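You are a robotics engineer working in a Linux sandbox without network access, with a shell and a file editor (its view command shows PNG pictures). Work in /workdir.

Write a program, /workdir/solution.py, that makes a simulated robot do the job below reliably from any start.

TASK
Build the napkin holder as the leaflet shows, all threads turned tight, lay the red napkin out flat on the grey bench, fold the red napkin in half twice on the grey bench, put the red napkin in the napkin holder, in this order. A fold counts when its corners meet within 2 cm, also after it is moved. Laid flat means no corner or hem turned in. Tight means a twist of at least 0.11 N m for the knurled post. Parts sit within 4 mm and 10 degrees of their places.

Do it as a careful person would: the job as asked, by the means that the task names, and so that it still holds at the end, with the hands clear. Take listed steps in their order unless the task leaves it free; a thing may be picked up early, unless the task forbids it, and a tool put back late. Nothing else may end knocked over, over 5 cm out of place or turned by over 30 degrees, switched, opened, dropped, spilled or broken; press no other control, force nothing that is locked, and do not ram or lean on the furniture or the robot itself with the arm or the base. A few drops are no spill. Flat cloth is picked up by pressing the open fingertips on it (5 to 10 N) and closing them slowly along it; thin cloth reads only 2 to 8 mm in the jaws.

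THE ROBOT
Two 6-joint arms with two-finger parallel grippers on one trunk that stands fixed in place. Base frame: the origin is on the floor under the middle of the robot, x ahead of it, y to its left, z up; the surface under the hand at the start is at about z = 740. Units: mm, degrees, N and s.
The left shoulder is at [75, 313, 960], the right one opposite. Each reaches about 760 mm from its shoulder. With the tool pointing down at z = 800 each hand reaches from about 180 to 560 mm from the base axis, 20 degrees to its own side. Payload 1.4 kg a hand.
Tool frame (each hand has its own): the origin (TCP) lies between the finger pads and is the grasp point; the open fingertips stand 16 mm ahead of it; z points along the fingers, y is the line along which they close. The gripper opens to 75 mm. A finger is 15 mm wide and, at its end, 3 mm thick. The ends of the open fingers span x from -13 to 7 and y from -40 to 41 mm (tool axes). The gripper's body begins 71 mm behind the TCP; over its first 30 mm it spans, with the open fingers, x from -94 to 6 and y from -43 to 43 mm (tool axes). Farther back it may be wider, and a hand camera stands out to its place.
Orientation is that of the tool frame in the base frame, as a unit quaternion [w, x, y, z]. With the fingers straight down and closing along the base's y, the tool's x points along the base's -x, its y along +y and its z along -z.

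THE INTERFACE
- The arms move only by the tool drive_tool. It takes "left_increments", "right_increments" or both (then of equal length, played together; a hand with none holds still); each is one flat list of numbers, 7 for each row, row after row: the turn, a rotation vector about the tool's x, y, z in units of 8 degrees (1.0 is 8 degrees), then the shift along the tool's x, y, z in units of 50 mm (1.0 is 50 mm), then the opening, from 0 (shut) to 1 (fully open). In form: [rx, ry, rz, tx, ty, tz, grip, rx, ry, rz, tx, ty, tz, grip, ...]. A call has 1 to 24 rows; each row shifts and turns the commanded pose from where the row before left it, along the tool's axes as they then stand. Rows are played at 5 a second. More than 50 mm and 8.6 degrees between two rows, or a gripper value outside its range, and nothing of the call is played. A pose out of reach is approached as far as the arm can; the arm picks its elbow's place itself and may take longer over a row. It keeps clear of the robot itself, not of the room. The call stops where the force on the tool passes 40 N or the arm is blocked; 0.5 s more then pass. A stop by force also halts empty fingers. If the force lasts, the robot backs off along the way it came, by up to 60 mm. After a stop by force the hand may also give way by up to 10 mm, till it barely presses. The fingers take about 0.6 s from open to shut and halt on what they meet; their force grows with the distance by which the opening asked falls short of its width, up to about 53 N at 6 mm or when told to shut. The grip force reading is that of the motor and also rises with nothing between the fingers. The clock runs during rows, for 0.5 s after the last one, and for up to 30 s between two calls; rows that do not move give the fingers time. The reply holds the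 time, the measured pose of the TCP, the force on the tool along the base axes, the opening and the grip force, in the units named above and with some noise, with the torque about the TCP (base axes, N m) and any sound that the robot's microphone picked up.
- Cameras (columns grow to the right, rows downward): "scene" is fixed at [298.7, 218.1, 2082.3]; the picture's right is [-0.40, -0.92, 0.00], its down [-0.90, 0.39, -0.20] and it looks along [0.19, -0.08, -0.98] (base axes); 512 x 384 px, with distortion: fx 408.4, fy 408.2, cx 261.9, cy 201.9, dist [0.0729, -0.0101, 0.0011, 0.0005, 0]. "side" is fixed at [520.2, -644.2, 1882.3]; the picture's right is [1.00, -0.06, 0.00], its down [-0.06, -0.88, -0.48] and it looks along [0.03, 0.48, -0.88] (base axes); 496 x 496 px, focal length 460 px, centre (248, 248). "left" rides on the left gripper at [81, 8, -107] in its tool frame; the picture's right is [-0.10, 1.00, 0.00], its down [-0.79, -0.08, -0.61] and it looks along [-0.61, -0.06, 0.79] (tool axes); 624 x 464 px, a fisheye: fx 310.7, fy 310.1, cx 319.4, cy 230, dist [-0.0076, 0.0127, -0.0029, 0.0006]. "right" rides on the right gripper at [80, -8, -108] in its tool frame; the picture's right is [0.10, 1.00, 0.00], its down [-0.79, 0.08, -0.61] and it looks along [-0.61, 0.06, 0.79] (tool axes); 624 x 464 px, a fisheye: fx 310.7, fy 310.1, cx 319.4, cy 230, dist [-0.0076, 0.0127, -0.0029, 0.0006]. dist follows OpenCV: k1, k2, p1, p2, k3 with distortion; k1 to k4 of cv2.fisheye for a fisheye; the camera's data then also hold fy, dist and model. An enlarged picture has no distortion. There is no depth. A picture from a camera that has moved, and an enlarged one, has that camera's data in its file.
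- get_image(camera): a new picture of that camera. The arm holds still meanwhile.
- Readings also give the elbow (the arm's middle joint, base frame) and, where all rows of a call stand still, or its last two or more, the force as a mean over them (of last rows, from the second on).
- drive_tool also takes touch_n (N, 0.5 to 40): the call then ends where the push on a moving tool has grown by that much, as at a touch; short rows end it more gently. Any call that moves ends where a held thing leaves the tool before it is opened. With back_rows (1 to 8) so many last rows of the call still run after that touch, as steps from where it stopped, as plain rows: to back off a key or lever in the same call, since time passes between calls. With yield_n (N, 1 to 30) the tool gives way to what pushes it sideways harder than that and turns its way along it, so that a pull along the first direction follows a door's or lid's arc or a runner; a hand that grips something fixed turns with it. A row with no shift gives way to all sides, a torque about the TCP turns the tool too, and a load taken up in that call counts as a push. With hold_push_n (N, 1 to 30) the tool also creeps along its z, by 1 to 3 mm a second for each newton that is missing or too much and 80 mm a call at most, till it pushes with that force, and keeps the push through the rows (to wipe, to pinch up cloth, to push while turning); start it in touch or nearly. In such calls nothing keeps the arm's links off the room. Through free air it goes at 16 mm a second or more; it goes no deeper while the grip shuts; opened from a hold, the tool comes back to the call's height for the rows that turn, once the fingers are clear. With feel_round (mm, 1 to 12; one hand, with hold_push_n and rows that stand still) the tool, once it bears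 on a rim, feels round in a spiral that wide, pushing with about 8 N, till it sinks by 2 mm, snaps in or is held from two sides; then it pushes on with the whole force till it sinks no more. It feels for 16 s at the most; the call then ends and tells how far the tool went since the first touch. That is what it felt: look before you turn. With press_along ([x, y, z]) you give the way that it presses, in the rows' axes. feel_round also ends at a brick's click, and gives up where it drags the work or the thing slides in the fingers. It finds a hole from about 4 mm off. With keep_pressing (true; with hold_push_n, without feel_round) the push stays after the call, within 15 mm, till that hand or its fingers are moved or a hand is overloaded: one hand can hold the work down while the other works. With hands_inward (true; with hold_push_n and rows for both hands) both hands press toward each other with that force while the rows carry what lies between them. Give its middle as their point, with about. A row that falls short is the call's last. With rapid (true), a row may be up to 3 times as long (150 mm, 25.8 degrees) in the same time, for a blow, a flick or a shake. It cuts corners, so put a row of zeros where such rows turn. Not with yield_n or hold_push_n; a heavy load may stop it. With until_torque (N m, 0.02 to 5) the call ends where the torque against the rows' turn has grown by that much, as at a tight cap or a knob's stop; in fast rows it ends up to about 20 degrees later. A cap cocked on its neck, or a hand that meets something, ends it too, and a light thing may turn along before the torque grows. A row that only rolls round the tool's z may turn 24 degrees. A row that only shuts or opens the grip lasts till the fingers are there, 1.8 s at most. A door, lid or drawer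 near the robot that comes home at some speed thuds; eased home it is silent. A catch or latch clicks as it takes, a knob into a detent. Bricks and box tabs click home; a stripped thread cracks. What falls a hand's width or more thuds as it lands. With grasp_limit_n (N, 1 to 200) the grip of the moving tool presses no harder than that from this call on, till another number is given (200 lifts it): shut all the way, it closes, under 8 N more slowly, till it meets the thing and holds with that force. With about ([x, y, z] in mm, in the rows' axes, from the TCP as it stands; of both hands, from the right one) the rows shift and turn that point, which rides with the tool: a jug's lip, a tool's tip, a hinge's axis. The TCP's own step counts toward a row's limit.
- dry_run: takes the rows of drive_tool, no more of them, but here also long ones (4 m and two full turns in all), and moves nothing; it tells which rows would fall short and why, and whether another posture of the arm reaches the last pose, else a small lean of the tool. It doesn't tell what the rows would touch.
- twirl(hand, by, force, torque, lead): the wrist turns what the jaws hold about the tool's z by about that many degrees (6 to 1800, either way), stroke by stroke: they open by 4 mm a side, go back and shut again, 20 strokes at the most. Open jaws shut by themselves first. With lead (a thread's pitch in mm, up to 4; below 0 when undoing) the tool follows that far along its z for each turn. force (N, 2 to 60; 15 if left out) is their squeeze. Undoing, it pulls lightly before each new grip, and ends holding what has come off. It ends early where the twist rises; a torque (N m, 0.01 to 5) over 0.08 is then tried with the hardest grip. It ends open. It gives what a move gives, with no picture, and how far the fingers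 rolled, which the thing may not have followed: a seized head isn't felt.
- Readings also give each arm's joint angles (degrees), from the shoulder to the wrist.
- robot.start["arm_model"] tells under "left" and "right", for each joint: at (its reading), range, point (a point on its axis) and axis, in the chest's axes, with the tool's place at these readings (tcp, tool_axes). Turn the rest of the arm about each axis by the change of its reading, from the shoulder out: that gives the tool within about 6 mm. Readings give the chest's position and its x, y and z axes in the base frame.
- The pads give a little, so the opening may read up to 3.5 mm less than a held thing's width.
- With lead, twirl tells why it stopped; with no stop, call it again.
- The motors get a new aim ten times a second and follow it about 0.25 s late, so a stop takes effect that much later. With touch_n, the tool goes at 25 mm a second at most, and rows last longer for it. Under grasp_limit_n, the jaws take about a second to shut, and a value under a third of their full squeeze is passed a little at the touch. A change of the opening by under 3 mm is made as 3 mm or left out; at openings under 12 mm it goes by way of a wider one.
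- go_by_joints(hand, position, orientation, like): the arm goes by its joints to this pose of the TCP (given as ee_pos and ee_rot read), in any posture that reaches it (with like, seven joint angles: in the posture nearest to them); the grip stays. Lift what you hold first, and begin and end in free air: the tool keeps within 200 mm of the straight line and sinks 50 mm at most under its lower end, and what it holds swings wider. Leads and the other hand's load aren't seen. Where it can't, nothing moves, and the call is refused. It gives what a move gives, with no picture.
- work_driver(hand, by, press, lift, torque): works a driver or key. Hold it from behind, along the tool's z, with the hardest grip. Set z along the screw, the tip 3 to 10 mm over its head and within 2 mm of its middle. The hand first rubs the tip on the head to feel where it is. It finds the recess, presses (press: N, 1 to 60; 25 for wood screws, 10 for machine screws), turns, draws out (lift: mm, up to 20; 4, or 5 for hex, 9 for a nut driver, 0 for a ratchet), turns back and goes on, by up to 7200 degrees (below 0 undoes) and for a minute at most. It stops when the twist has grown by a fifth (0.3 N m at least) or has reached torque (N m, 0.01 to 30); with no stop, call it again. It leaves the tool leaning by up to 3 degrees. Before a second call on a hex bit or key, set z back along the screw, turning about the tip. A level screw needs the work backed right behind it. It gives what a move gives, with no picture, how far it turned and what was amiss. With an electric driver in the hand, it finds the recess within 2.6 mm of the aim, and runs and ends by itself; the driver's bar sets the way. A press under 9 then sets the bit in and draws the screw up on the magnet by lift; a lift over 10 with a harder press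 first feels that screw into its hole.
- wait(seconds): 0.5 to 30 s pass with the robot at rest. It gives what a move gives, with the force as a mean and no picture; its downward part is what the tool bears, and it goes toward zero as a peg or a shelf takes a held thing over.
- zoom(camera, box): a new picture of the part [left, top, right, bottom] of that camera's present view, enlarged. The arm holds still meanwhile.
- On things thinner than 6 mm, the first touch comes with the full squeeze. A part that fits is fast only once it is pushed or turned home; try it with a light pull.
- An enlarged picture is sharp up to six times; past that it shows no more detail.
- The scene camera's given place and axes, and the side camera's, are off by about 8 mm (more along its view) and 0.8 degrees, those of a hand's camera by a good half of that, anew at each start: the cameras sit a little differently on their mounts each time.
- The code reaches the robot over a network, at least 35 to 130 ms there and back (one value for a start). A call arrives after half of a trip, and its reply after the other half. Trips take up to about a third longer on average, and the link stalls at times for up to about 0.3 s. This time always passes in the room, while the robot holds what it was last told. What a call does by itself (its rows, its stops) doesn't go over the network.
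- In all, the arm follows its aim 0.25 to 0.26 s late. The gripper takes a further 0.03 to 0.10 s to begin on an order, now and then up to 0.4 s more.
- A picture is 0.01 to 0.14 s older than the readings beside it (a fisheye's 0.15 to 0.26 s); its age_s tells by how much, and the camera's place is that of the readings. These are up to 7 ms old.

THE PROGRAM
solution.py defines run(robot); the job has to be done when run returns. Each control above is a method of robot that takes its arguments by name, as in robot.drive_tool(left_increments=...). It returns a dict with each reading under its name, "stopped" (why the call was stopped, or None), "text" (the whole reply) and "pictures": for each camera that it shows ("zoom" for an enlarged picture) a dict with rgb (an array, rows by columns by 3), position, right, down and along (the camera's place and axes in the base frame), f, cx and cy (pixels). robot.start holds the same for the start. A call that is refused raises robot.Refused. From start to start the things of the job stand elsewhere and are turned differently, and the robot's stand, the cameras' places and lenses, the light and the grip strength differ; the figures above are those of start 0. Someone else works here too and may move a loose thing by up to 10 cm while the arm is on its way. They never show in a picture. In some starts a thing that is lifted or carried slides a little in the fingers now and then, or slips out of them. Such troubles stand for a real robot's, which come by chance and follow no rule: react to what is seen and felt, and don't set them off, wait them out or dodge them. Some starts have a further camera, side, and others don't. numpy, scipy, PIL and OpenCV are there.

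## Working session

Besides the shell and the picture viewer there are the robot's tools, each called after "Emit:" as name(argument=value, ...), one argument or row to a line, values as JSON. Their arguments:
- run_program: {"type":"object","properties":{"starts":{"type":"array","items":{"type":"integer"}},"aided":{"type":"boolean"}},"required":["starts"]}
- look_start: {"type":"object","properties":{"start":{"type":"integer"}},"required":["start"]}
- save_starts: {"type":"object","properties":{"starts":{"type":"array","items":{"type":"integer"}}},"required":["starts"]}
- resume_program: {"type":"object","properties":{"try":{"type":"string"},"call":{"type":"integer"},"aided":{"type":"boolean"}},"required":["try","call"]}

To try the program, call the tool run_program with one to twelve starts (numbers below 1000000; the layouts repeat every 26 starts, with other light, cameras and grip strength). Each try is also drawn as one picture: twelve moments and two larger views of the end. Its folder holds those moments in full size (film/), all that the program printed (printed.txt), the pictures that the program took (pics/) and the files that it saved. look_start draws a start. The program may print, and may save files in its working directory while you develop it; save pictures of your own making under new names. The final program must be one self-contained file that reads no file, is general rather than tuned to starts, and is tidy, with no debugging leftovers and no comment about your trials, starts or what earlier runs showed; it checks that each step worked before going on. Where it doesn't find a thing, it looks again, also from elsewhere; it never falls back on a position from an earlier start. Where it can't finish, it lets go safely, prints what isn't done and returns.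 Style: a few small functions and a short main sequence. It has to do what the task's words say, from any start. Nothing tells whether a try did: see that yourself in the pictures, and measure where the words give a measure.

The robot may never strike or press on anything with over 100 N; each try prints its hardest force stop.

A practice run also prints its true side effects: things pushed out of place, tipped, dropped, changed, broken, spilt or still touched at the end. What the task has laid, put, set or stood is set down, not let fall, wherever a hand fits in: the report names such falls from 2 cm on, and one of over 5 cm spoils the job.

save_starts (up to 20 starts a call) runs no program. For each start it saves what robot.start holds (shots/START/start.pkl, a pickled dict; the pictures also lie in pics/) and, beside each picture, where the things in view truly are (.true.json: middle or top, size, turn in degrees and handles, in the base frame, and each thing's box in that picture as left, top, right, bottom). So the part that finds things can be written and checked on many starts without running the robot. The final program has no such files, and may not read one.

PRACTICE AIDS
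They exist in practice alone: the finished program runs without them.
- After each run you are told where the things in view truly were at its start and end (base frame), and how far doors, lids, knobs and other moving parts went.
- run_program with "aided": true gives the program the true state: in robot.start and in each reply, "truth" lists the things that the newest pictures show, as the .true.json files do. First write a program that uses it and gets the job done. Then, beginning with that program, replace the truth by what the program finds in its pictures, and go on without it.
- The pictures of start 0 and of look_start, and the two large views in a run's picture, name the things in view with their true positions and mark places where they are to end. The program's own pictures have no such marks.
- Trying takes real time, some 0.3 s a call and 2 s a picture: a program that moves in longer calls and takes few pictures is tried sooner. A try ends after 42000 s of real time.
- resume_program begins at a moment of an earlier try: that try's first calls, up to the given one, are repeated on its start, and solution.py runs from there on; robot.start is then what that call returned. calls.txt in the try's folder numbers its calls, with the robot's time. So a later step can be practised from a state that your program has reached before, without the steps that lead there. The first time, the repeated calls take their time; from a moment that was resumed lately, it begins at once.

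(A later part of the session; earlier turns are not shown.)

View /workdir/a.png

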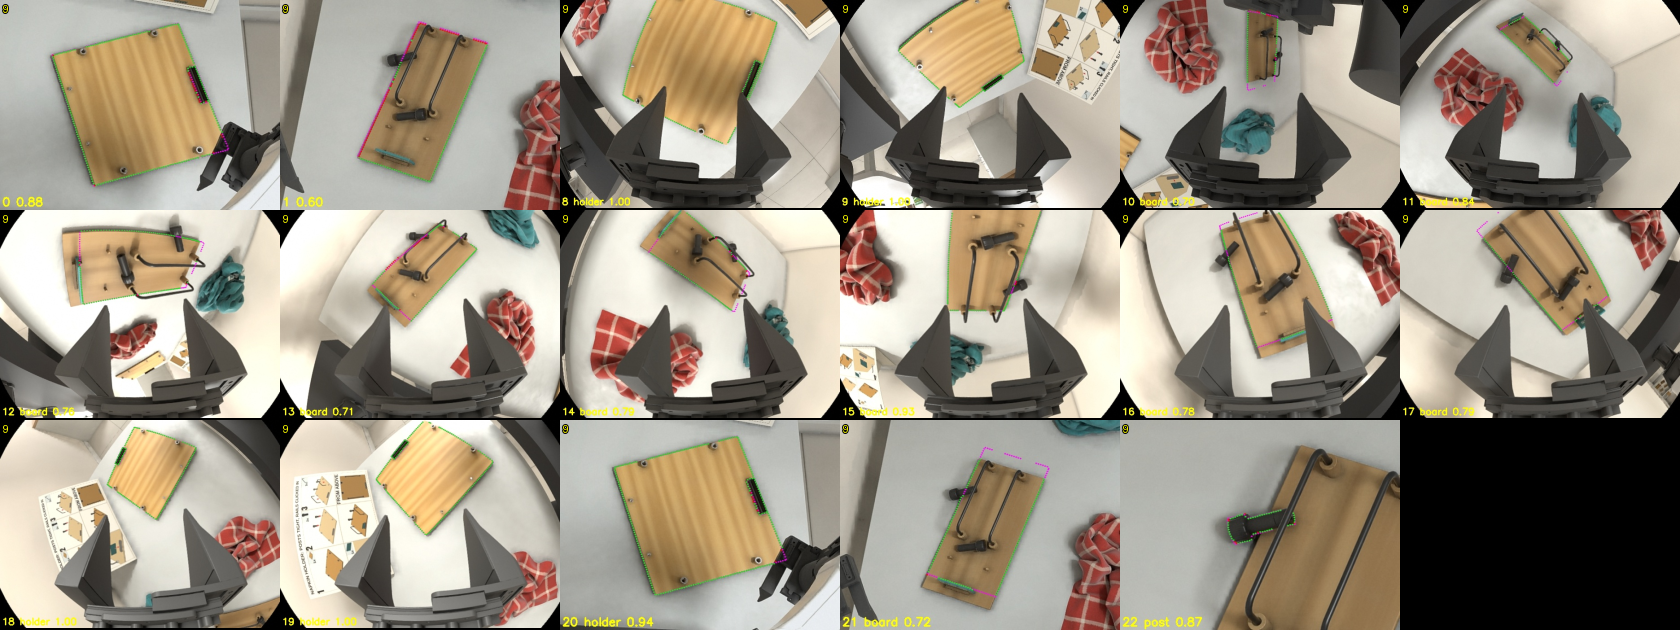

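```bash
cd /workdir; python3 - <<'E'
for f in ('src/a_geometry.py','src/a_vision.py'):
    s=open(f).read()
    if 'def tone' in s:
        old=s[s.index('        view.tones[look] = {'):s.index('    return view.tones[look]')]
        s=s.replace(old,'''        colour = 1.3 * np.hypot(r - g, g - b)
        view.tones[look] = {"wood": colour, "metal": -colour, "dark": -(r + g + b) / 4 - colour, "teal": (g + b) / 2 - r}[look]
''')
        open(f,'w').write(s)
s=open('src/d_survey.py').read()
s=s.replace('''        sight = Sight(near, [near.pose], [place], shape)
        found.append((fit([sight], [place], WIDE_SEARCH[2:]), place.value))''','''        camera = Unknown(near.pose, (0, 0, 15), 0)
        sight = Sight(near, [camera], [place], shape)
        found.append((fit([sight], [place, camera], WIDE_SEARCH[3:]), place.value))''')
s=s.replace("        if share < 0.55:\n","        if share < (0.8 if hand else 0.6):\n")
s=s.replace("name, WIDE_SEARCH[1:])\n","name, WIDE_SEARCH[2:])\n")
open('src/d_survey.py','w').write(s)
s=open('src/b_robot.py').read()
s=s.replace('''        paths = {hand: path + path[-1:] * (count - len(path)) for hand, path in paths.items()}
        for first in range(0, count, 24):
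''','''        paths = {hand: [(hand.aim, None)] + path + path[-1:] * (count - len(path)) for hand, path in paths.items()}
        longest = np.array([47.0, 8.1]) * (3 if options.get("rapid") else 1)
        cuts = np.max([[np.ceil(apart(a, b) / longest + 1e-6).max() for (a, _), (b, _) in zip(path, path[1:])] for path in paths.values()], 0)
        paths = {hand: [(blend(a, b, (i + 1) / n), opening) for (a, _), (b, opening), n in zip(path, path[1:], cuts) for i in range(int(n))]
                 for hand, path in paths.items()}
        for first in range(0, int(cuts.sum()), 24):
''')
open('src/b_robot.py','w').write(s)
s=open('src/f_assemble.py').read()
s=s.replace('''    turned = part.seat @ kind.turns[np.argmax(np.minimum(slack, 8) + inward)]
''','''    unwound = (kind is POST) * np.minimum(0, 30 - hand.joints(tools)[:, 5])
    turned = part.seat @ kind.turns[np.argmax(np.minimum(slack, 8) + inward + 0.1 * unwound)]
''')
s=s.replace("SCREW_SQUEEZE = 30.0","SCREW_SQUEEZE = 28.0").replace("(lag > 1.9)","(lag > 1.7)")
open('src/f_assemble.py','w').write(s)
E
rm cache/9.pkl; python3 build.py tests/common.py tests/asm1.py
```

```text
(no output)
```

Emit:
run_program(
  starts=[9,7],
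  aided=true,
)

```text
start 9: the program ran to its end; ended at 315 s after 188 calls; force stops 0; side effects: none; picture: runs/046_start9/film.png
truly, at the start (base frame, mm): napkin holder middle [418.0, -387.0, 752.0], turned 17.0 degrees; name plate middle [310.0, 366.0, 769.0], turned -106.0 degrees; wire rail middle [496.0, 350.0, 778.0], turned -106.0 degrees; knurled post middle [395.0, 349.0, 760.0], turned 24.0 degrees; wire rail middle [477.0, 283.0, 778.0], turned -106.0 degrees; knurled post middle [515.0, 385.0, 758.0], turned 97.0 degrees; red napkin middle [368.0, 50.0, 757.0], its own corners [[406.0, 94.0, 740.0], [479.0, 15.0, 749.0], [350.0, -19.0, 741.0], [227.0, 154.0, 742.0]], 30% lying open; grey bench top [548.0, -20.0, 740.0], turned -90.0 degrees; napkin holder top [418.0, -387.0, 752.0], turned 17.0 degrees; rail board middle [433.0, 331.0, 755.0], turned -106.0 degrees
truly, at the end (base frame, mm): napkin holder middle [418.0, -385.0, 752.0], turned 17.0 degrees; name plate middle [310.0, 366.0, 769.0], turned -106.0 degrees; wire rail middle [496.0, 350.0, 778.0], turned -106.0 degrees; knurled post middle [395.0, 349.0, 760.0], turned 24.0 degrees; wire rail middle [477.0, 283.0, 778.0], turned -106.0 degrees; knurled post middle [324.0, -277.0, 780.0], turned 154.0 degrees; red napkin middle [368.0, 50.0, 757.0], its own corners [[406.0, 94.0, 740.0], [479.0, 15.0, 749.0], [350.0, -19.0, 741.0], [227.0, 154.0, 742.0]], 30% lying open; grey bench top [548.0, -20.0, 740.0], turned -90.0 degrees; napkin holder top [418.0, -385.0, 752.0], turned 17.0 degrees; rail board middle [433.0, 331.0, 755.0], turned -106.0 degrees; leaflet middle [750.0, -365.0, 873.0], turned -98.0 degrees
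off [[3.5, 1.5], [7.8, 9.0]]
EXC Failed('a post does not get tight') ['run:1886', 'run:1986', 'screw_on:1537']

start 7: the program ran to its end; ended at 446 s after 296 calls; force stops 0; side effects: nh rail1 is still touched; picture: runs/046_start7/film.png
truly, at the start (base frame, mm): napkin holder middle [378.0, -262.0, 752.0], turned -8.0 degrees; name plate middle [306.0, 424.0, 769.0], turned -99.0 degrees; wire rail middle [492.0, 428.0, 778.0], turned -99.0 degrees; knurled post middle [431.0, 280.0, 751.0], turned 63.0 degrees; wire rail middle [480.0, 359.0, 778.0], turned -99.0 degrees; knurled post middle [402.0, 241.0, 751.0], turned -81.0 degrees; red napkin middle [360.0, 31.0, 759.0], its own corners [[412.0, 88.0, 740.0], [462.0, -13.0, 747.0], [355.0, -49.0, 741.0], [248.0, 133.0, 741.0]], 26% lying open; grey bench top [548.0, 30.0, 740.0], turned -90.0 degrees; napkin holder top [378.0, -262.0, 752.0], turned -8.0 degrees; rail board middle [432.0, 402.0, 755.0], turned -99.0 degrees
truly, at the end (base frame, mm): napkin holder middle [374.0, -257.0, 752.0], turned -7.0 degrees; name plate middle [306.0, 423.0, 769.0], turned -99.0 degrees; wire rail middle [492.0, 428.0, 778.0], turned -99.0 degrees; knurled post middle [449.0, -135.0, 780.0], turned -114.0 degrees; wire rail middle [333.0, 28.0, 866.0], turned -167.0 degrees; knurled post middle [329.0, -121.0, 780.0], turned 140.0 degrees; red napkin middle [360.0, 31.0, 759.0], its own corners [[412.0, 88.0, 740.0], [462.0, -13.0, 747.0], [355.0, -49.0, 741.0], [248.0, 133.0, 741.0]], 26% lying open; grey bench top [548.0, 30.0, 740.0], turned -90.0 degrees; napkin holder top [374.0, -257.0, 752.0], turned -7.0 degrees; rail board middle [432.0, 402.0, 755.0], turned -99.0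 degrees
off [[4.5, 5.8], [1.1, 9.9]]
EXC Failed('no free way for the left hand to [190. 470. 980.]') ['pass_on:1437', 'park:772', 'travel:745', 'route:739']
```

```bash
cd /workdir; grep -h "stroke\|push" runs/046_start9/log.txt | cut -c1-90; sed -n '/Traceback/q;p' runs/046_start7/log.txt | tail -48| cut -c1-90 | tr '\n' ';' | sed 's/   */ /g';  n=$(ls runs/046_start7/t0*.jpg | wc -l); dev/t.sh 5 330 046_start7 $((n-5))-$n
```

```text
   push post (0, 0) [ 0.   0.   2.1 -0.  -0.2  0.1] [0.8 0.3 5.9]
   stroke 202.5 0.37758383565149956 0.03 [ 0.  -0.3  0.1]
   stroke 375.0 0.5258634528084016 0.03 [1.  0.  0.6]
   stroke 547.5 0.6283566034333745 0.07 [ 0.5 -0.1 -0.1]
   stroke 720.0 0.7346550100723803 0.04 [0.6 0.1 0.4]
   stroke 892.5 0.16558625651857284 0.03 [ 2.4 -0.1 -0.1]
   stroke 1065.0 0.8003158278255498 0.12 [ 1.7  0.2 -0.1]
   stroke 1237.5 1.297668807067815 0.21 [ 0.1  2.5 -0.5]
   stroke 1410.0 1.4002210385284002 0.19 [ 2.1  2.7 -0.6]
   stroke 1582.5 1.0797217934022925 0.22 [1.5 3.1 0.4]
   stroke 1755.0 1.207300227108675 0.22 [1.3 3.  0.1]
   stroke 1927.5 1.366459035873099 0.19 [-0.3  2.9 -0.4]
   stroke 2100.0 1.095851979029156 0.15 [ 2.1  3.8 -0.2]
   stroke 2272.5 1.2137026675428615 0.17 [-0.1  3.4 -0.8]
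   stroke 2445.0 1.6949856234798801 0.2 [-1.6  3.6 -0.6]
 stroke 907.5 0.25072417431721306 0.09 [-0.8 0. 0.3]; stroke 1080.0 1.2624412285860416 0.2 [-1.3 0.1 0.8]; [103 stopped] stopped in row 12 (right hand): the held thing left the tool; the command; stroke 1252.5 0.0 -0.01 [-1.4 18.8 0.3]; stroke 1425.0 1.7427479724945627 0.24 [-1.3 -3.2 0.2]; [114 stopped] stopped in row 24 (right hand): the held thing left the tool; the command; stroke 1597.5 0.0 -0.02 [-16.2 -2.8 1.3]; stroke 1770.0 2.441742290381164 0.29 [ 2. -1.2 -0.3]; stroke 1942.5 1.926386673189441 0.34 [ 1.8 -0.5 -0.2];[checkpoint done: call 128];post: sim 206 real 195 call 128; pick left 7.990442321425994 816 29.6; t12 post 0.99; pick left 7.7955396215450925 816 29.6; t13 post 1.00; meeting 34.328949559234516 0; t14 post 1.00; t15 post 0.98; t16 post 0.96;[checkpoint passed: call 164]; t17 post 0.83; t18 seat [1. 1. 1.]; t19 seat [1. 1. 1.]; t20 seat [1. 1. 1.]; t21 seat [1. 1. 1.];[checkpoint over: call 184]; push post (0, 0) [-0.6 -3.7 9. -0.6 -0.1 -0. ] [1.4 2.2 9.2]; push post (1.5, 0) [ 2.2 -5. 9.5 -1.1 0.2 -0. ] [5.5 2.1 7.2]; push post (-1.5, 0) [-0.6 -3. 9. -0.3 -0.3 0.2] [3.5 2.6 9.6]; push post (0, 1.5) [ 0.3 -0.2 1.3 -0.3 0. 0.3] [1.1 0.6 5.2]; stroke 345.0 0.27288177731148267 0.03 [-1.8 0.2 -0.2]; stroke 517.5 0.4326722186201124 0.1 [-0.4 0.6 -0.4]; stroke 690.0 0.3518053722110679 0.03 [-0.9 0.3 0.2]; stroke 862.5 0.0985259586566869 0.04 [-1.6 0.1 1.1]; stroke 1035.0 -0.08545359181906065 0.14 [-1.8 0.3 1.5]; [250 stopped] stopped in row 16 (right hand): the held thing left the tool; the command; stroke 1207.5 0.0 -0.07 [-5.7 13.8 1.4]; stroke 1380.0 2.418739673681749 0.34 [ 0.2 -1.5 -0.7]; stroke 1552.5 2.509643610542227 0.34 [ 0.5 -1.5 -0.3];[checkpoint done: call 264];post: sim 408 real 389 call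 264; pick left 7.87938524241819 72 20; t22 rail 0.97; pick left 7.78370855502449 72 20; t23 rail 0.97; meeting 27.249973828795675 64; t24 rail 0.92; t25 rail 0.93;
```

View /workdir/a.png

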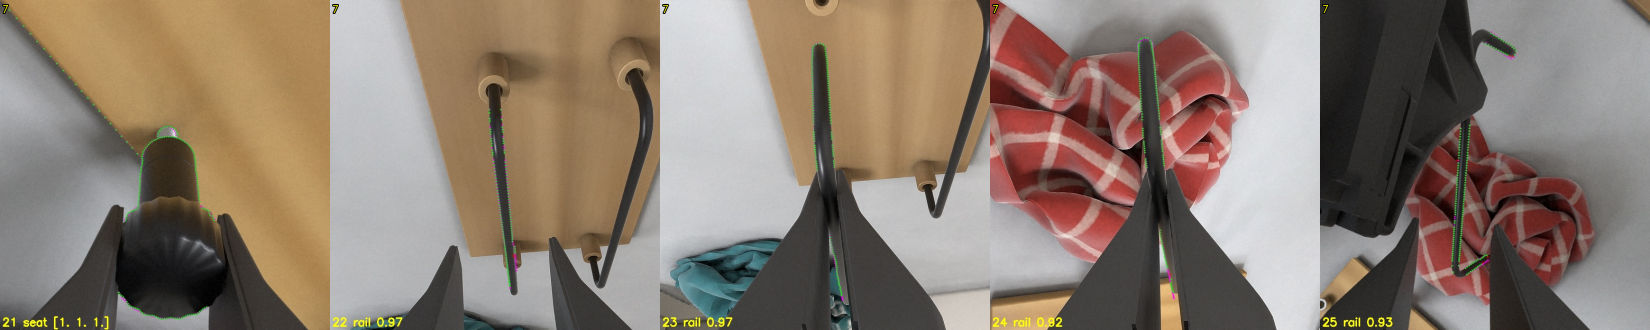

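```bash
cd /workdir; python3 - <<'E'
s=open('src/c_plan.py').read()
s=s.replace('''    def holds(self, part):
        return any(hand.part is part for hand in self.rig.hands)

''','')
s=s.replace("            if part not in without and part.pose is not None and not self.holds(part):","            if part not in without and part.pose is not None:")
s=s.replace("        for block in self.obstacles(without):","        for block in self.obstacles([*without, hand.part]):")
old=s[s.index("    aside = hand.side * 110 * Y + 40 * Z"):s.index("        stops = [moved(start, leave)")]
s=s.replace(old,'''    aside, chance = hand.side * 110 * Y + 40 * Z, np.random.default_rng(0)
    ways = [(0, 0, 0), (50 * Z, 50 * Z, 0), (0, 90 * Z, 0), (90 * Z, 0, 0), (110 * Z, 110 * Z, 0), (0, aside, 0), (aside, 0, 0), (aside, aside, 0),
            (-80 * start[:3, 2], 0, 0), (0, -80 * goal[:3, 2], 0), (-80 * start[:3, 2], -80 * goal[:3, 2], 0), (60 * Z, 60 * Z, 1), (0, 0, 1)]
    ways += [(chance.normal(aside / 3, 60) * (i % 3 != 0), chance.normal(aside / 3, 60) * (i % 3 != 1), i % 2) for i in range(90)]
    for leave, arrive, by_home in ways:
''')
open('src/c_plan.py','w').write(s)
s=open('src/f_assemble.py').read()
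old=s[s.index("def push_in("):s.index("def release(")]
s=s.replace(old,'''def push_in(room, part, seat, depth, force=4.0):
    """Lower the held part into its seat, feeling round till its foot gets down to `depth`; returns the aim that holds it there."""
    hand, kind = room.rig.right, part.kind
    above = moved(seat @ inv(hand.grasp), (kind.mouth + 2.5) * Z)
    hand.settle(above, 0.5)
    down = moved(hand.aim, -(kind.mouth + 1) * Z)
    hand.follow(hand.line(down, 4) + [hand.pushing(down, -force * Z, at(hand.grasp))] * 2)
    for radius in (0, 2.5, 4, 6, None):
        print("   push", kind.name, radius, untwist(inv(seat) @ part.pose), hand.force)
        off = at(part.pose) - at(seat)
        if off[2] < depth:
            return down
        if radius is not None:
            down = moved(down, -off * [1, 1, 0])
            circle = [moved(down, radius * turn(Z, a)[:3, 0]) for a in range(0, 720, 60) if radius]
            hand.follow([hand.pushing(p, -force * Z, at(hand.grasp)) for p in circle + [down] * 2])
    hand.go(moved(above, 30 * Z))
    raise Lost(f"a {kind.name} does not go into its seat")


''')
old=s[s.index("def screw_on("):s.index("def press_home(")]
s=s.replace(old,'''def screw_on(room, part, seat):
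    """Turn a post down its stud till the jaws slip round its head; their squeeze limits the torque."""
    hand, head = room.rig.right, part.kind.widths[0]
    down = push_in(room, part, seat, 5.5)
    stroke = strokes(hand, seat @ shift(z=54) @ DOWN)
    now = np.argmin([apart(hand.aim, t)[1] for t in stroke])
    hand.part, turned, tight = None, 7.5 * (len(stroke) - 1 - now), False
    hand.follow([down, *stroke[now:]])
    while not tight and turned < 2400:
        hand.jaws(head + 11)
        now = np.argmin([apart(hand.aim, t)[1] for t in stroke])
        hand.follow([*stroke[now::-3], stroke[0]], rapid=True)
        hand.settle(stroke[0], 1.0, 3)
        if hand.jaws(0, grasp_limit_n=SCREW_SQUEEZE if turned < 1500 else 200) < head - 5:
            raise Lost("a post came off its stud")
        hand.follow([stroke[1], stroke[2], stroke[2]])
        lag = hand.joints(hand.aim)[5] - hand.joints(hand.pose)[5]
        tight = (room.rig.reply["right_moment"][2] + JOINT_STIFFNESS[5] * (lag - 0.5)) / 2 > TIGHT
        print("   stroke", turned, round(lag, 2), room.rig.reply["right_moment"][2], untwist(inv(stroke[2]) @ hand.pose)[:3])
        if not tight:
            hand.follow(stroke[3:], until_torque=0.2)
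        turned += apart(stroke[0], hand.pose)[1]
    release(room, hand)
    if not tight:
        raise Failed("a post does not get tight")


''')
s=s.replace("push_in(room, part, seat, 5, part.kind.mouth - 3.5)","push_in(room, part, seat, part.kind.mouth - 3.5)")
s=s.replace("SCREW_SQUEEZE = 28.0","SCREW_SQUEEZE, TIGHT = 36.0, 0.19  # N, and N m")
open('src/f_assemble.py','w').write(s)
E
python3 build.py tests/common.py tests/asm1.py
```

```text
(no output)
```

Emit:
run_program(
  starts=[9,7],
  aided=true,
)

```text
start 9: the program ran to its end; ended at 180 s after 127 calls; force stops 0; side effects: none; picture: runs/047_start9/film.png
truly, at the start (base frame, mm): napkin holder middle [418.0, -387.0, 752.0], turned 17.0 degrees; name plate middle [310.0, 366.0, 769.0], turned -106.0 degrees; wire rail middle [496.0, 350.0, 778.0], turned -106.0 degrees; knurled post middle [395.0, 349.0, 760.0], turned 24.0 degrees; wire rail middle [477.0, 283.0, 778.0], turned -106.0 degrees; knurled post middle [515.0, 385.0, 758.0], turned 97.0 degrees; red napkin middle [368.0, 50.0, 757.0], its own corners [[406.0, 94.0, 740.0], [479.0, 15.0, 749.0], [350.0, -19.0, 741.0], [227.0, 154.0, 742.0]], 30% lying open; grey bench top [548.0, -20.0, 740.0], turned -90.0 degrees; napkin holder top [418.0, -387.0, 752.0], turned 17.0 degrees; rail board middle [433.0, 331.0, 755.0], turned -106.0 degrees
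truly, at the end (base frame, mm): napkin holder middle [418.0, -386.0, 752.0], turned 17.0 degrees; name plate middle [310.0, 366.0, 769.0], turned -106.0 degrees; wire rail middle [496.0, 350.0, 778.0], turned -106.0 degrees; knurled post middle [395.0, 349.0, 760.0], turned 23.0 degrees; wire rail middle [477.0, 283.0, 778.0], turned -106.0 degrees; knurled post middle [322.0, -279.0, 780.0], turned 154.0 degrees; red napkin middle [368.0, 50.0, 757.0], its own corners [[406.0, 94.0, 740.0], [479.0, 15.0, 749.0], [350.0, -19.0, 741.0], [227.0, 154.0, 742.0]], 30% lying open; grey bench top [548.0, -20.0, 740.0], turned -90.0 degrees; napkin holder top [418.0, -386.0, 752.0], turned 17.0 degrees; rail board middle [433.0, 331.0, 755.0], turned -106.0 degrees; teal t-shirt middle [782.0, 150.0, 781.0], its own corners (two of the hem, then the upper outer ends) [[738.0, 14.0, 742.0], [763.0, 150.0, 741.0], [859.0, 64.0, 743.0], [703.0, 80.0, 741.0]], the middle of its top edge [791.0, 289.0, 749.0], 13% lying open
off [[3.5, 1.5], [7.8, 9.0]]
EXC Lost('the left hand missed a post') ['run:1889', 'run:1986', 'pick_up:1402', 'close_on:1354']

start 7: the program ran to its end; ended at 214 s after 148 calls; force stops 0; side effects: nh post0 on the floor; picture: runs/047_start7/film.png
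truly, at the start (base frame, mm): napkin holder middle [378.0, -262.0, 752.0], turned -8.0 degrees; name plate middle [306.0, 424.0, 769.0], turned -99.0 degrees; wire rail middle [492.0, 428.0, 778.0], turned -99.0 degrees; knurled post middle [431.0, 280.0, 751.0], turned 63.0 degrees; wire rail middle [480.0, 359.0, 778.0], turned -99.0 degrees; knurled post middle [402.0, 241.0, 751.0], turned -81.0 degrees; red napkin middle [360.0, 31.0, 759.0], its own corners [[412.0, 88.0, 740.0], [462.0, -13.0, 747.0], [355.0, -49.0, 741.0], [248.0, 133.0, 741.0]], 26% lying open; grey bench top [548.0, 30.0, 740.0], turned -90.0 degrees; napkin holder top [378.0, -262.0, 752.0], turned -8.0 degrees; rail board middle [432.0, 402.0, 755.0], turned -99.0 degrees
truly, at the end (base frame, mm): napkin holder middle [376.0, -260.0, 752.0], turned -7.0 degrees; name plate middle [306.0, 424.0, 769.0], turned -99.0 degrees; wire rail middle [492.0, 428.0, 778.0], turned -99.0 degrees; knurled post middle [1.0, 187.0, 30.0], turned -53.0 degrees; wire rail middle [480.0, 359.0, 778.0], turned -99.0 degrees; knurled post middle [334.0, -123.0, 780.0], turned 139.0 degrees; red napkin middle [360.0, 31.0, 759.0], its own corners [[412.0, 88.0, 740.0], [462.0, -13.0, 747.0], [355.0, -49.0, 741.0], [248.0, 133.0, 741.0]], 26% lying open; grey bench top [548.0, 30.0, 740.0], turned -90.0 degrees; napkin holder top [376.0, -260.0, 752.0], turned -7.0 degrees; rail board middle [432.0, 402.0, 755.0], turned -99.0 degrees; teal t-shirt middle [782.0, 200.0, 781.0], its own corners (two of the hem, then the upper outer ends) [[738.0, 64.0, 742.0], [763.0, 200.0, 741.0], [859.0, 114.0, 743.0], [703.0, 130.0, 741.0]], the middle of its top edge [791.0, 339.0, 749.0], 13% lying open
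off [[4.5, 5.8], [1.1, 9.9]]
EXC Lost('a post slipped out of the right hand') ['run:1889', 'run:1987', 'pass_on:1436', 'check_grasp:1386']
```

```bash
cd /workdir; for r in 047_start9 047_start7; do sed -n '/Traceback/q;p' runs/$r/log.txt | tail -28| cut -c1-90 | tr '\n' ';' | sed 's/   */ /g'; echo; done; cat > dev/tail.py <<'E'
from util import *
c=calls(sys.argv[1]); n=int(sys.argv[2]); e=int(sys.argv[3]) if len(sys.argv)>3 else len(c)
for i,(k,a,r) in list(enumerate(c))[e-n:e]:
    if 'left_ee_pos' in r: print(i,{k[0]:len(v)//7 for k,v in a.items() if 'incr' in k}, 'L',r['left_ee_pos'],r['left_grip_width'],r['left_grasp_force'],np.round(r['left_wrist_force']),'R',r['right_ee_pos'],r['right_grip_width'],r['right_grasp_force'],np.round(r['right_wrist_force']),r['stopped'] or '',r['text'].split('chest axes')[1][55:150])
E
python3 dev/tail.py 047_start7 14; python3 dev/tail.py 047_start9 9; n=$(ls runs/047_start7/t0*.jpg | wc -l); m=$(ls runs/047_start9/t0*.jpg | wc -l); dev/t.sh 6 330 047_start7 $((n-4))-$n 047_start9 $((m-2))-$m
```

```text
 pick left 5.484612603358229 1716 29.6; t3 post 0.62; meeting 33.70009053880069 0; t4 post 0.94; t5 post 0.83; t6 post 0.98;[checkpoint passed: call 44]; t7 post 0.95; t8 seat [1. 1. 1.]; t9 seat [1. 1. 1.]; t10 seat [1. 1. 0.9]; t11 seat [1. 1. 0.9];[checkpoint over: call 55]; push post 0 [-0.2 -0.2 2. -0.1 0. -0.2] [0.4 1. 5.4]; stroke 30.0 -0.09 0.05 [-1.2 0.6 0.8]; stroke 202.08122196522365 0.41 0.02 [-0.1 0.5 0.7]; stroke 374.0776529389715 0.21 0.07 [-1.1 0.3 0.8]; stroke 546.1645364137223 -0.08 0.09 [-0.5 0.3 -0.2]; stroke 718.2536969663345 0.09 0.02 [-0.8 0.4 0. ]; stroke 890.2483339010353 0.42 0.05 [-0.3 0.7 0. ]; stroke 1061.831477007051 1.14 0.2 [-0.8 0.5 0.6]; [105 stopped] stopped in row 2 (right hand): the torque grew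 by the amount asked; the c; stroke 1084.1482997092876 1.69 0.21 [-0.9 0.1 0.3];[checkpoint done: call 113];post: sim 158 real 157 call 113; pick left 7.987565882929491 816 29.6; t12 post 0.98; pick left 5.675762235209158 1716 29.6;
 t4 post 0.95; t5 post 0.70; t6 post 0.81;[checkpoint passed: call 45]; t7 post 0.82; t8 seat [0.9 0.5 0.8]; t9 seat [0.9 0.5 0.8]; t10 seat [1. 0.7 0.8]; t11 seat [1. 0.7 0.8];[checkpoint over: call 63]; push post 0 [-1.2 -0.4 4.2 -0.2 0.4 0.3] [-0.2 -2.7 6.1]; stroke 45.0 0.39 0.04 [0.1 0. 0.3]; stroke 216.60240822353492 0.7 0.03 [0.2 1.3 0.7]; stroke 388.68347203257554 0.28 -0.03 [1. 0.8 0.2]; stroke 560.7602857194529 0.21 0.05 [0.5 1.2 0.8]; stroke 732.3720157611577 0.06 0.04 [-0.2 1.2 0.3]; stroke 904.4497685272654 -0.14 0.1 [-1. 1.3 0.7]; stroke 1075.4348174084469 1.89 0.26 [0.1 0.7 1.1];[checkpoint done: call 115];post: sim 159 real 161 call 115; pick left 7.99038228992845 816 29.6; t12 post 0.99; pick left 7.798116350474912 816 29.6; t13 post 1.00; meeting 35.30903914856588 0; t14 post 0.90; t15 post 0.93; [148 heard] thud, thud, thud;
137 {'r': 1} L [396.4, 36.8, 916.4] 14.5 60.4 [ 1. -0. -1.] R [404.1, 6.4, 947.3] 37.3 0.0 [-1. -0.  3.]  
138 {'r': 1} L [396.4, 36.8, 916.4] 14.5 60.1 [ 2. -0. -1.] R [405.0, 3.7, 947.0] 37.3 0.0 [4. 2. 1.]  
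139 {'r': 1} L [396.4, 36.9, 916.4] 14.5 60.0 [ 0.  0. -1.] R [404.3, 4.1, 947.8] 37.3 0.2 [-2. -0. -0.]  
140 {'r': 3} L [396.4, 36.9, 916.4] 14.5 59.8 [ 1. -0. -1.] R [404.9, 18.9, 931.8] 37.3 0.1 [-5. -4.  0.]  
141 {'r': 1} L [396.4, 36.9, 916.4] 14.5 60.0 [ 1. -1.  0.] R [404.5, 20.9, 930.6] 37.3 0.2 [ 0. -0.  2.]  
142 {'r': 1} L [396.4, 36.9, 916.4] 14.5 60.4 [ 2. -0. -2.] R [403.1, 21.3, 927.3] 37.3 0.0 [1. 0. 2.]  
143 {'r': 1} L [396.4, 36.9, 916.4] 14.5 60.3 [ 2. -1. -1.] R [403.5, 21.8, 925.9] 37.3 0.1 [ 1. -1.  2.]  
144 {'r': 1} L [396.4, 36.9, 916.4] 14.5 59.6 [ 1. -1. -0.] R [403.1, 21.4, 925.4] 37.3 0.1 [ 1. -0.  0.]  
145 {'r': 2} L [396.3, 37.0, 916.3] 14.3 60.6 [ 1. -1. -1.] R [403.0, 20.9, 924.9] 24.4 59.5 [-0. -0.  1.]  
146 {'l': 2} L [396.3, 37.2, 916.1] 15.4 0.0 [ 1. -1. -1.] R [402.9, 20.9, 924.7] 25.3 60.0 [0. 1. 1.]  
147 {'l': 2} L [377.4, 67.3, 938.8] 15.4 0.1 [  8. -10.  -4.] R [387.3, 46.3, 943.3] 25.3 60.0 [-4.  7.  2.]  
148 {'l': 21} L [192.0, 465.7, 978.1] 24.4 0.0 [-0. -1. -1.] R [410.8, 23.5, 934.7] 0.0 42.1 [1. 0. 1.]  eard: thud, thud, thud
119 {'l': 1} L [391.6, 354.0, 794.6] 29.4 0.1 [-3. -1.  0.] R [179.5, -481.9, 974.0] 33.3 0.0 [-0.  0. -2.]  
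120 {'l': 3} L [395.9, 351.9, 770.1] 29.4 0.0 [-0.  1.  1.] R [179.5, -481.9, 974.0] 33.3 0.1 [-1.  1. -1.]  
121 {'l': 1} L [396.2, 351.1, 768.6] 29.4 0.1 [ 2.  1. -0.] R [179.6, -481.9, 974.1] 33.3 0.1 [-0. -1. -1.]  
122 {'l': 1} L [393.3, 349.4, 766.9] 29.4 0.0 [0. 0. 0.] R [179.6, -481.9, 974.1] 33.3 0.1 [ 0.  0. -0.]  
123 {'l': 1} L [393.3, 349.7, 766.9] 29.4 0.0 [-1.  1. -0.] R [179.6, -481.9, 974.1] 33.3 0.1 [-0. -0.  0.]  
124 {'l': 1} L [393.8, 348.9, 766.5] 29.4 0.1 [-3.  0.  0.] R [179.6, -481.9, 974.1] 33.3 0.1 [-1.  1. -1.]  
125 {'l': 2} L [393.9, 349.4, 766.8] 22.4 52.0 [-0. -0. -0.] R [179.6, -482.0, 974.1] 33.3 0.0 [0. 0. 0.]  
126 {'l': 2} L [394.0, 348.9, 766.9] 29.4 0.1 [-1. -0. -1.] R [179.7, -482.1, 974.1] 33.3 0.1 [-0.  0.  0.]  
127 {'l': 2} L [389.5, 358.0, 834.7] 29.4 0.0 [ 0.  0. -2.] R [179.7, -482.1, 974.1] 33.3 0.1 [ 0.  0. -0.]  
```

View /workdir/a.png

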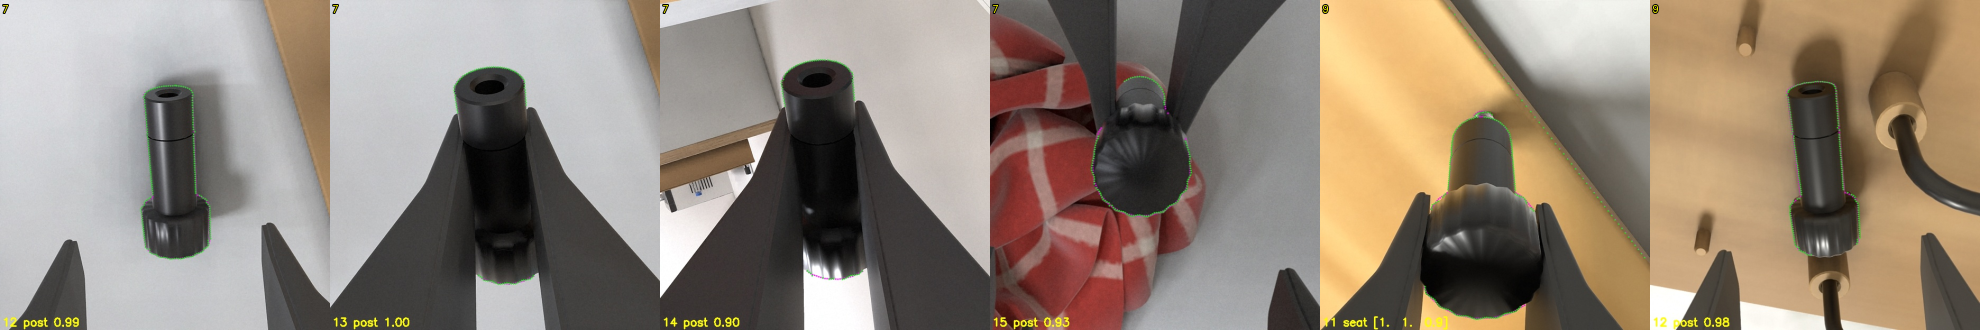

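```bash
cd /workdir; python3 - <<'E'
s=open('src/e_parts.py').read()
s=s.replace('''        grips = last_grips + [grip for grip in grips if ball_gap(place_balls(grip[0], hand_balls(grip[1])), self.balls) > -1.5]
''','''        grips = last_grips + [(grip, width, depth) for grip, width, depth in grips if ball_gap(
            place_balls(grip, hand_balls(width)), self.balls + np.outer(self.balls[:, 3] > width / 2 + 2, (0, 0, 0, 4))) > -1.5]
''')
s=s.replace("((10, 9), (22, 9), (16, 13), (28, 13))","((10, 9), (18, 9), (26, 9), (13, 13), (24, 13))")
open('src/e_parts.py','w').write(s)
s=open('src/f_assemble.py').read()
old=s[s.index("def gaps_beside("):s.index("def plan_meeting(")]
s=s.replace(old,'''def gaps_beside(kind, grasp, width, numbers):
    """For some grips, the least gap to a hand that holds the part, while the one comes in and the other goes."""
    grips, taken = grasp @ kind.grips[numbers], kind.widths[0]
    moments = [(backed(grips, b), taken + 12, width) for b in RUN_IN] + [(grips, taken, width)]
    moments += [(shift(z=b) @ grips, taken, width + 10) for b in (0, 15, 40)]
    return np.min([ball_gap(place_balls(tools, hand_balls(theirs)), hand_balls(mine)) for tools, theirs, mine in moments], 0)


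''')
s=s.replace("numbers, merits = numbers[gaps > 1], (merits + np.minimum(gaps, 6))[gaps > 1]","numbers, merits = numbers[gaps > 2], (merits + 1.5 * np.minimum(gaps, 8) - 6)[gaps > 2]")
s=s.replace("numbers).max() > 2:","numbers).max() > 3.5:")
s=s.replace('''    giver.jaws(giver.width + 10)
''','''    if giver.jaws(giver.width + 10) < giver.opening - 4:
        giver.jaws(0)
        release(room, taker)
        giver.part = part
        raise Lost("the fingers of the two hands are in each other's way")
''')
open('src/f_assemble.py','w').write(s)
E
python3 build.py; cat > dev/moves.py <<'E'
from layouts import *
def ok(room,H):
    h=room.rig.right; out=[]
    for p in room.parts:
        if p.kind is POST: out.append(len(strokes(h,H@p.seat@shift(z=56)@DOWN)))
        else:
            T=(H@p.seat@p.kind.turns)[:,None]@p.kind.grips[:p.kind.last]
            good=np.minimum(h.slack(T),h.slack(moved(T,45*Z))).max(0)>3
            out.append(int(round(np.degrees(np.arccos(np.clip((-p.kind.grips[:p.kind.last,2,2])[good].max(),-1,1))))) if good.any() else 99)
    return out
for i in range(26):
    if i==18: continue
    room=true_room(i); list_parts(room); o=ok(room,room.holder); line=f'{i} {at(room.holder)[:2]} {heading(room.holder[:3,0]):.0f} {o}'
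    edge=lambda H: (BENCH_SIZE/2-np.abs(carry(inv(room.bench)@H,HOLDER[0].points)[:,:2])).min()
    line+=f' edge {edge(room.holder):.0f}'
    if min(o[:2])<7 or max(o[2:])>45:
        C=[(np.hypot(x,y)+1.5*abs(a),x,y,a) for x in range(-140,21,10) for y in range(-60,101,20) for a in (0,-10,10,-20,20)]
        for c,x,y,a in sorted(C):
            H=moved(room.holder@turn(Z,a),[x,y,0])
            if edge(H)<-15: continue
            o=ok(room,H)
            if min(o[:2])>=7 and max(o[2:])<=45: line+=f'  -> {x},{y},{a} {o} edge {edge(H):.0f}'; break
        else: line+=' NONE'
    print(line)
E
time python3 dev/moves.py
```

```text
0 [ 537. -248.] -5 [24, 0, 24, 0, 0] edge 113  -> -40,-20,20 [24, 8, 24, 0, 0] edge 70
1 [ 490. -264.] 151 [24, 24, 0, 12, 15] edge 94
2 [ 501. -301.] -152 [0, 24, 0, 12, 0] edge 22  -> -50,20,-10 [7, 24, 0, 12, 0] edge 19
3 [ 508. -368.] 42 [24, 24, 19, 0, 15] edge 46
4 [ 493. -431.] -65 [1, 0, 19, 0, 0] edge 45  -> -90,40,0 [24, 7, 0, 0, 0] edge 11
5 [ 574. -336.] 9 [24, 0, 36, 0, 30] edge 67  -> -20,0,20 [24, 7, 24, 0, 30] edge 36
6 [ 403. -390.] -173 [24, 24, 0, 0, 0] edge 92
7 [ 378. -262.] -8 [24, 24, 0, 0, 0] edge 65
8 [ 523. -342.] 75 [24, 24, 15, 0, 99] edge 49  -> -10,0,-20 [24, 24, 19, 0, 45] edge 25
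9 [ 418. -387.] 17 [24, 24, 0, 0, 0] edge 51
10 [ 385. -357.] -92 [24, 24, 0, 0, 0] edge 35
11 [ 503. -443.] 88 [24, 24, 0, 15, 99] edge 53  -> 0,0,20 [24, 24, 0, 19, 30] edge 21
12 [ 445. -282.] 172 [24, 24, 0, 12, 0] edge 82
13 [ 520. -267.] 100 [24, 24, 12, 15, 99] edge 102  -> -20,0,20 [24, 24, 0, 15, 45] edge 53
14 [ 437. -298.] -122 [2, 24, 0, 0, 0] edge 38  -> -30,0,0 [9, 24, 0, 0, 0] edge 8
15 [ 527. -359.] 10 [24, 4, 24, 0, 15] edge 109  -> 0,0,10 [24, 9, 19, 0, 30] edge 92
16 [ 538. -457.] 99 [24, 24, 0, 28, 99] edge 73  -> -10,0,10 [24, 24, 0, 28, 45] edge 45
17 [ 461. -195.] 15 [24, 8, 12, 0, 0] edge 84
19 [ 399. -265.] 2 [24, 24, 0, 0, 0] edge 99
20 [ 451. -466.] -122 [0, 0, 0, 0, 0] edge 3  -> -60,40,0 [7, 24, 0, 0, 0] edge -8
21 [ 452. -365.] -25 [24, 6, 12, 0, 0] edge 110  -> -10,0,0 [24, 8, 0, 0, 0] edge 100
22 [ 478. -291.] -147 [0, 24, 0, 12, 0] edge 29  -> -20,0,-20 [7, 24, 0, 12, 0] edge 35
23 [ 394. -268.] -168 [24, 24, 0, 0, 0] edge 73
24 [ 486. -257.] -97 [0, 0, 0, 12, 0] edge 75  -> -70,-20,0 [7, 11, 0, 0, 0] edge 5
25 [ 522. -330.] 104 [24, 24, 0, 15, 99] edge 47  -> -10,0,10 [24, 24, 0, 19, 45] edge 22
real	0m5.035s
user	0m5.109s
sys	0m0.088s
```

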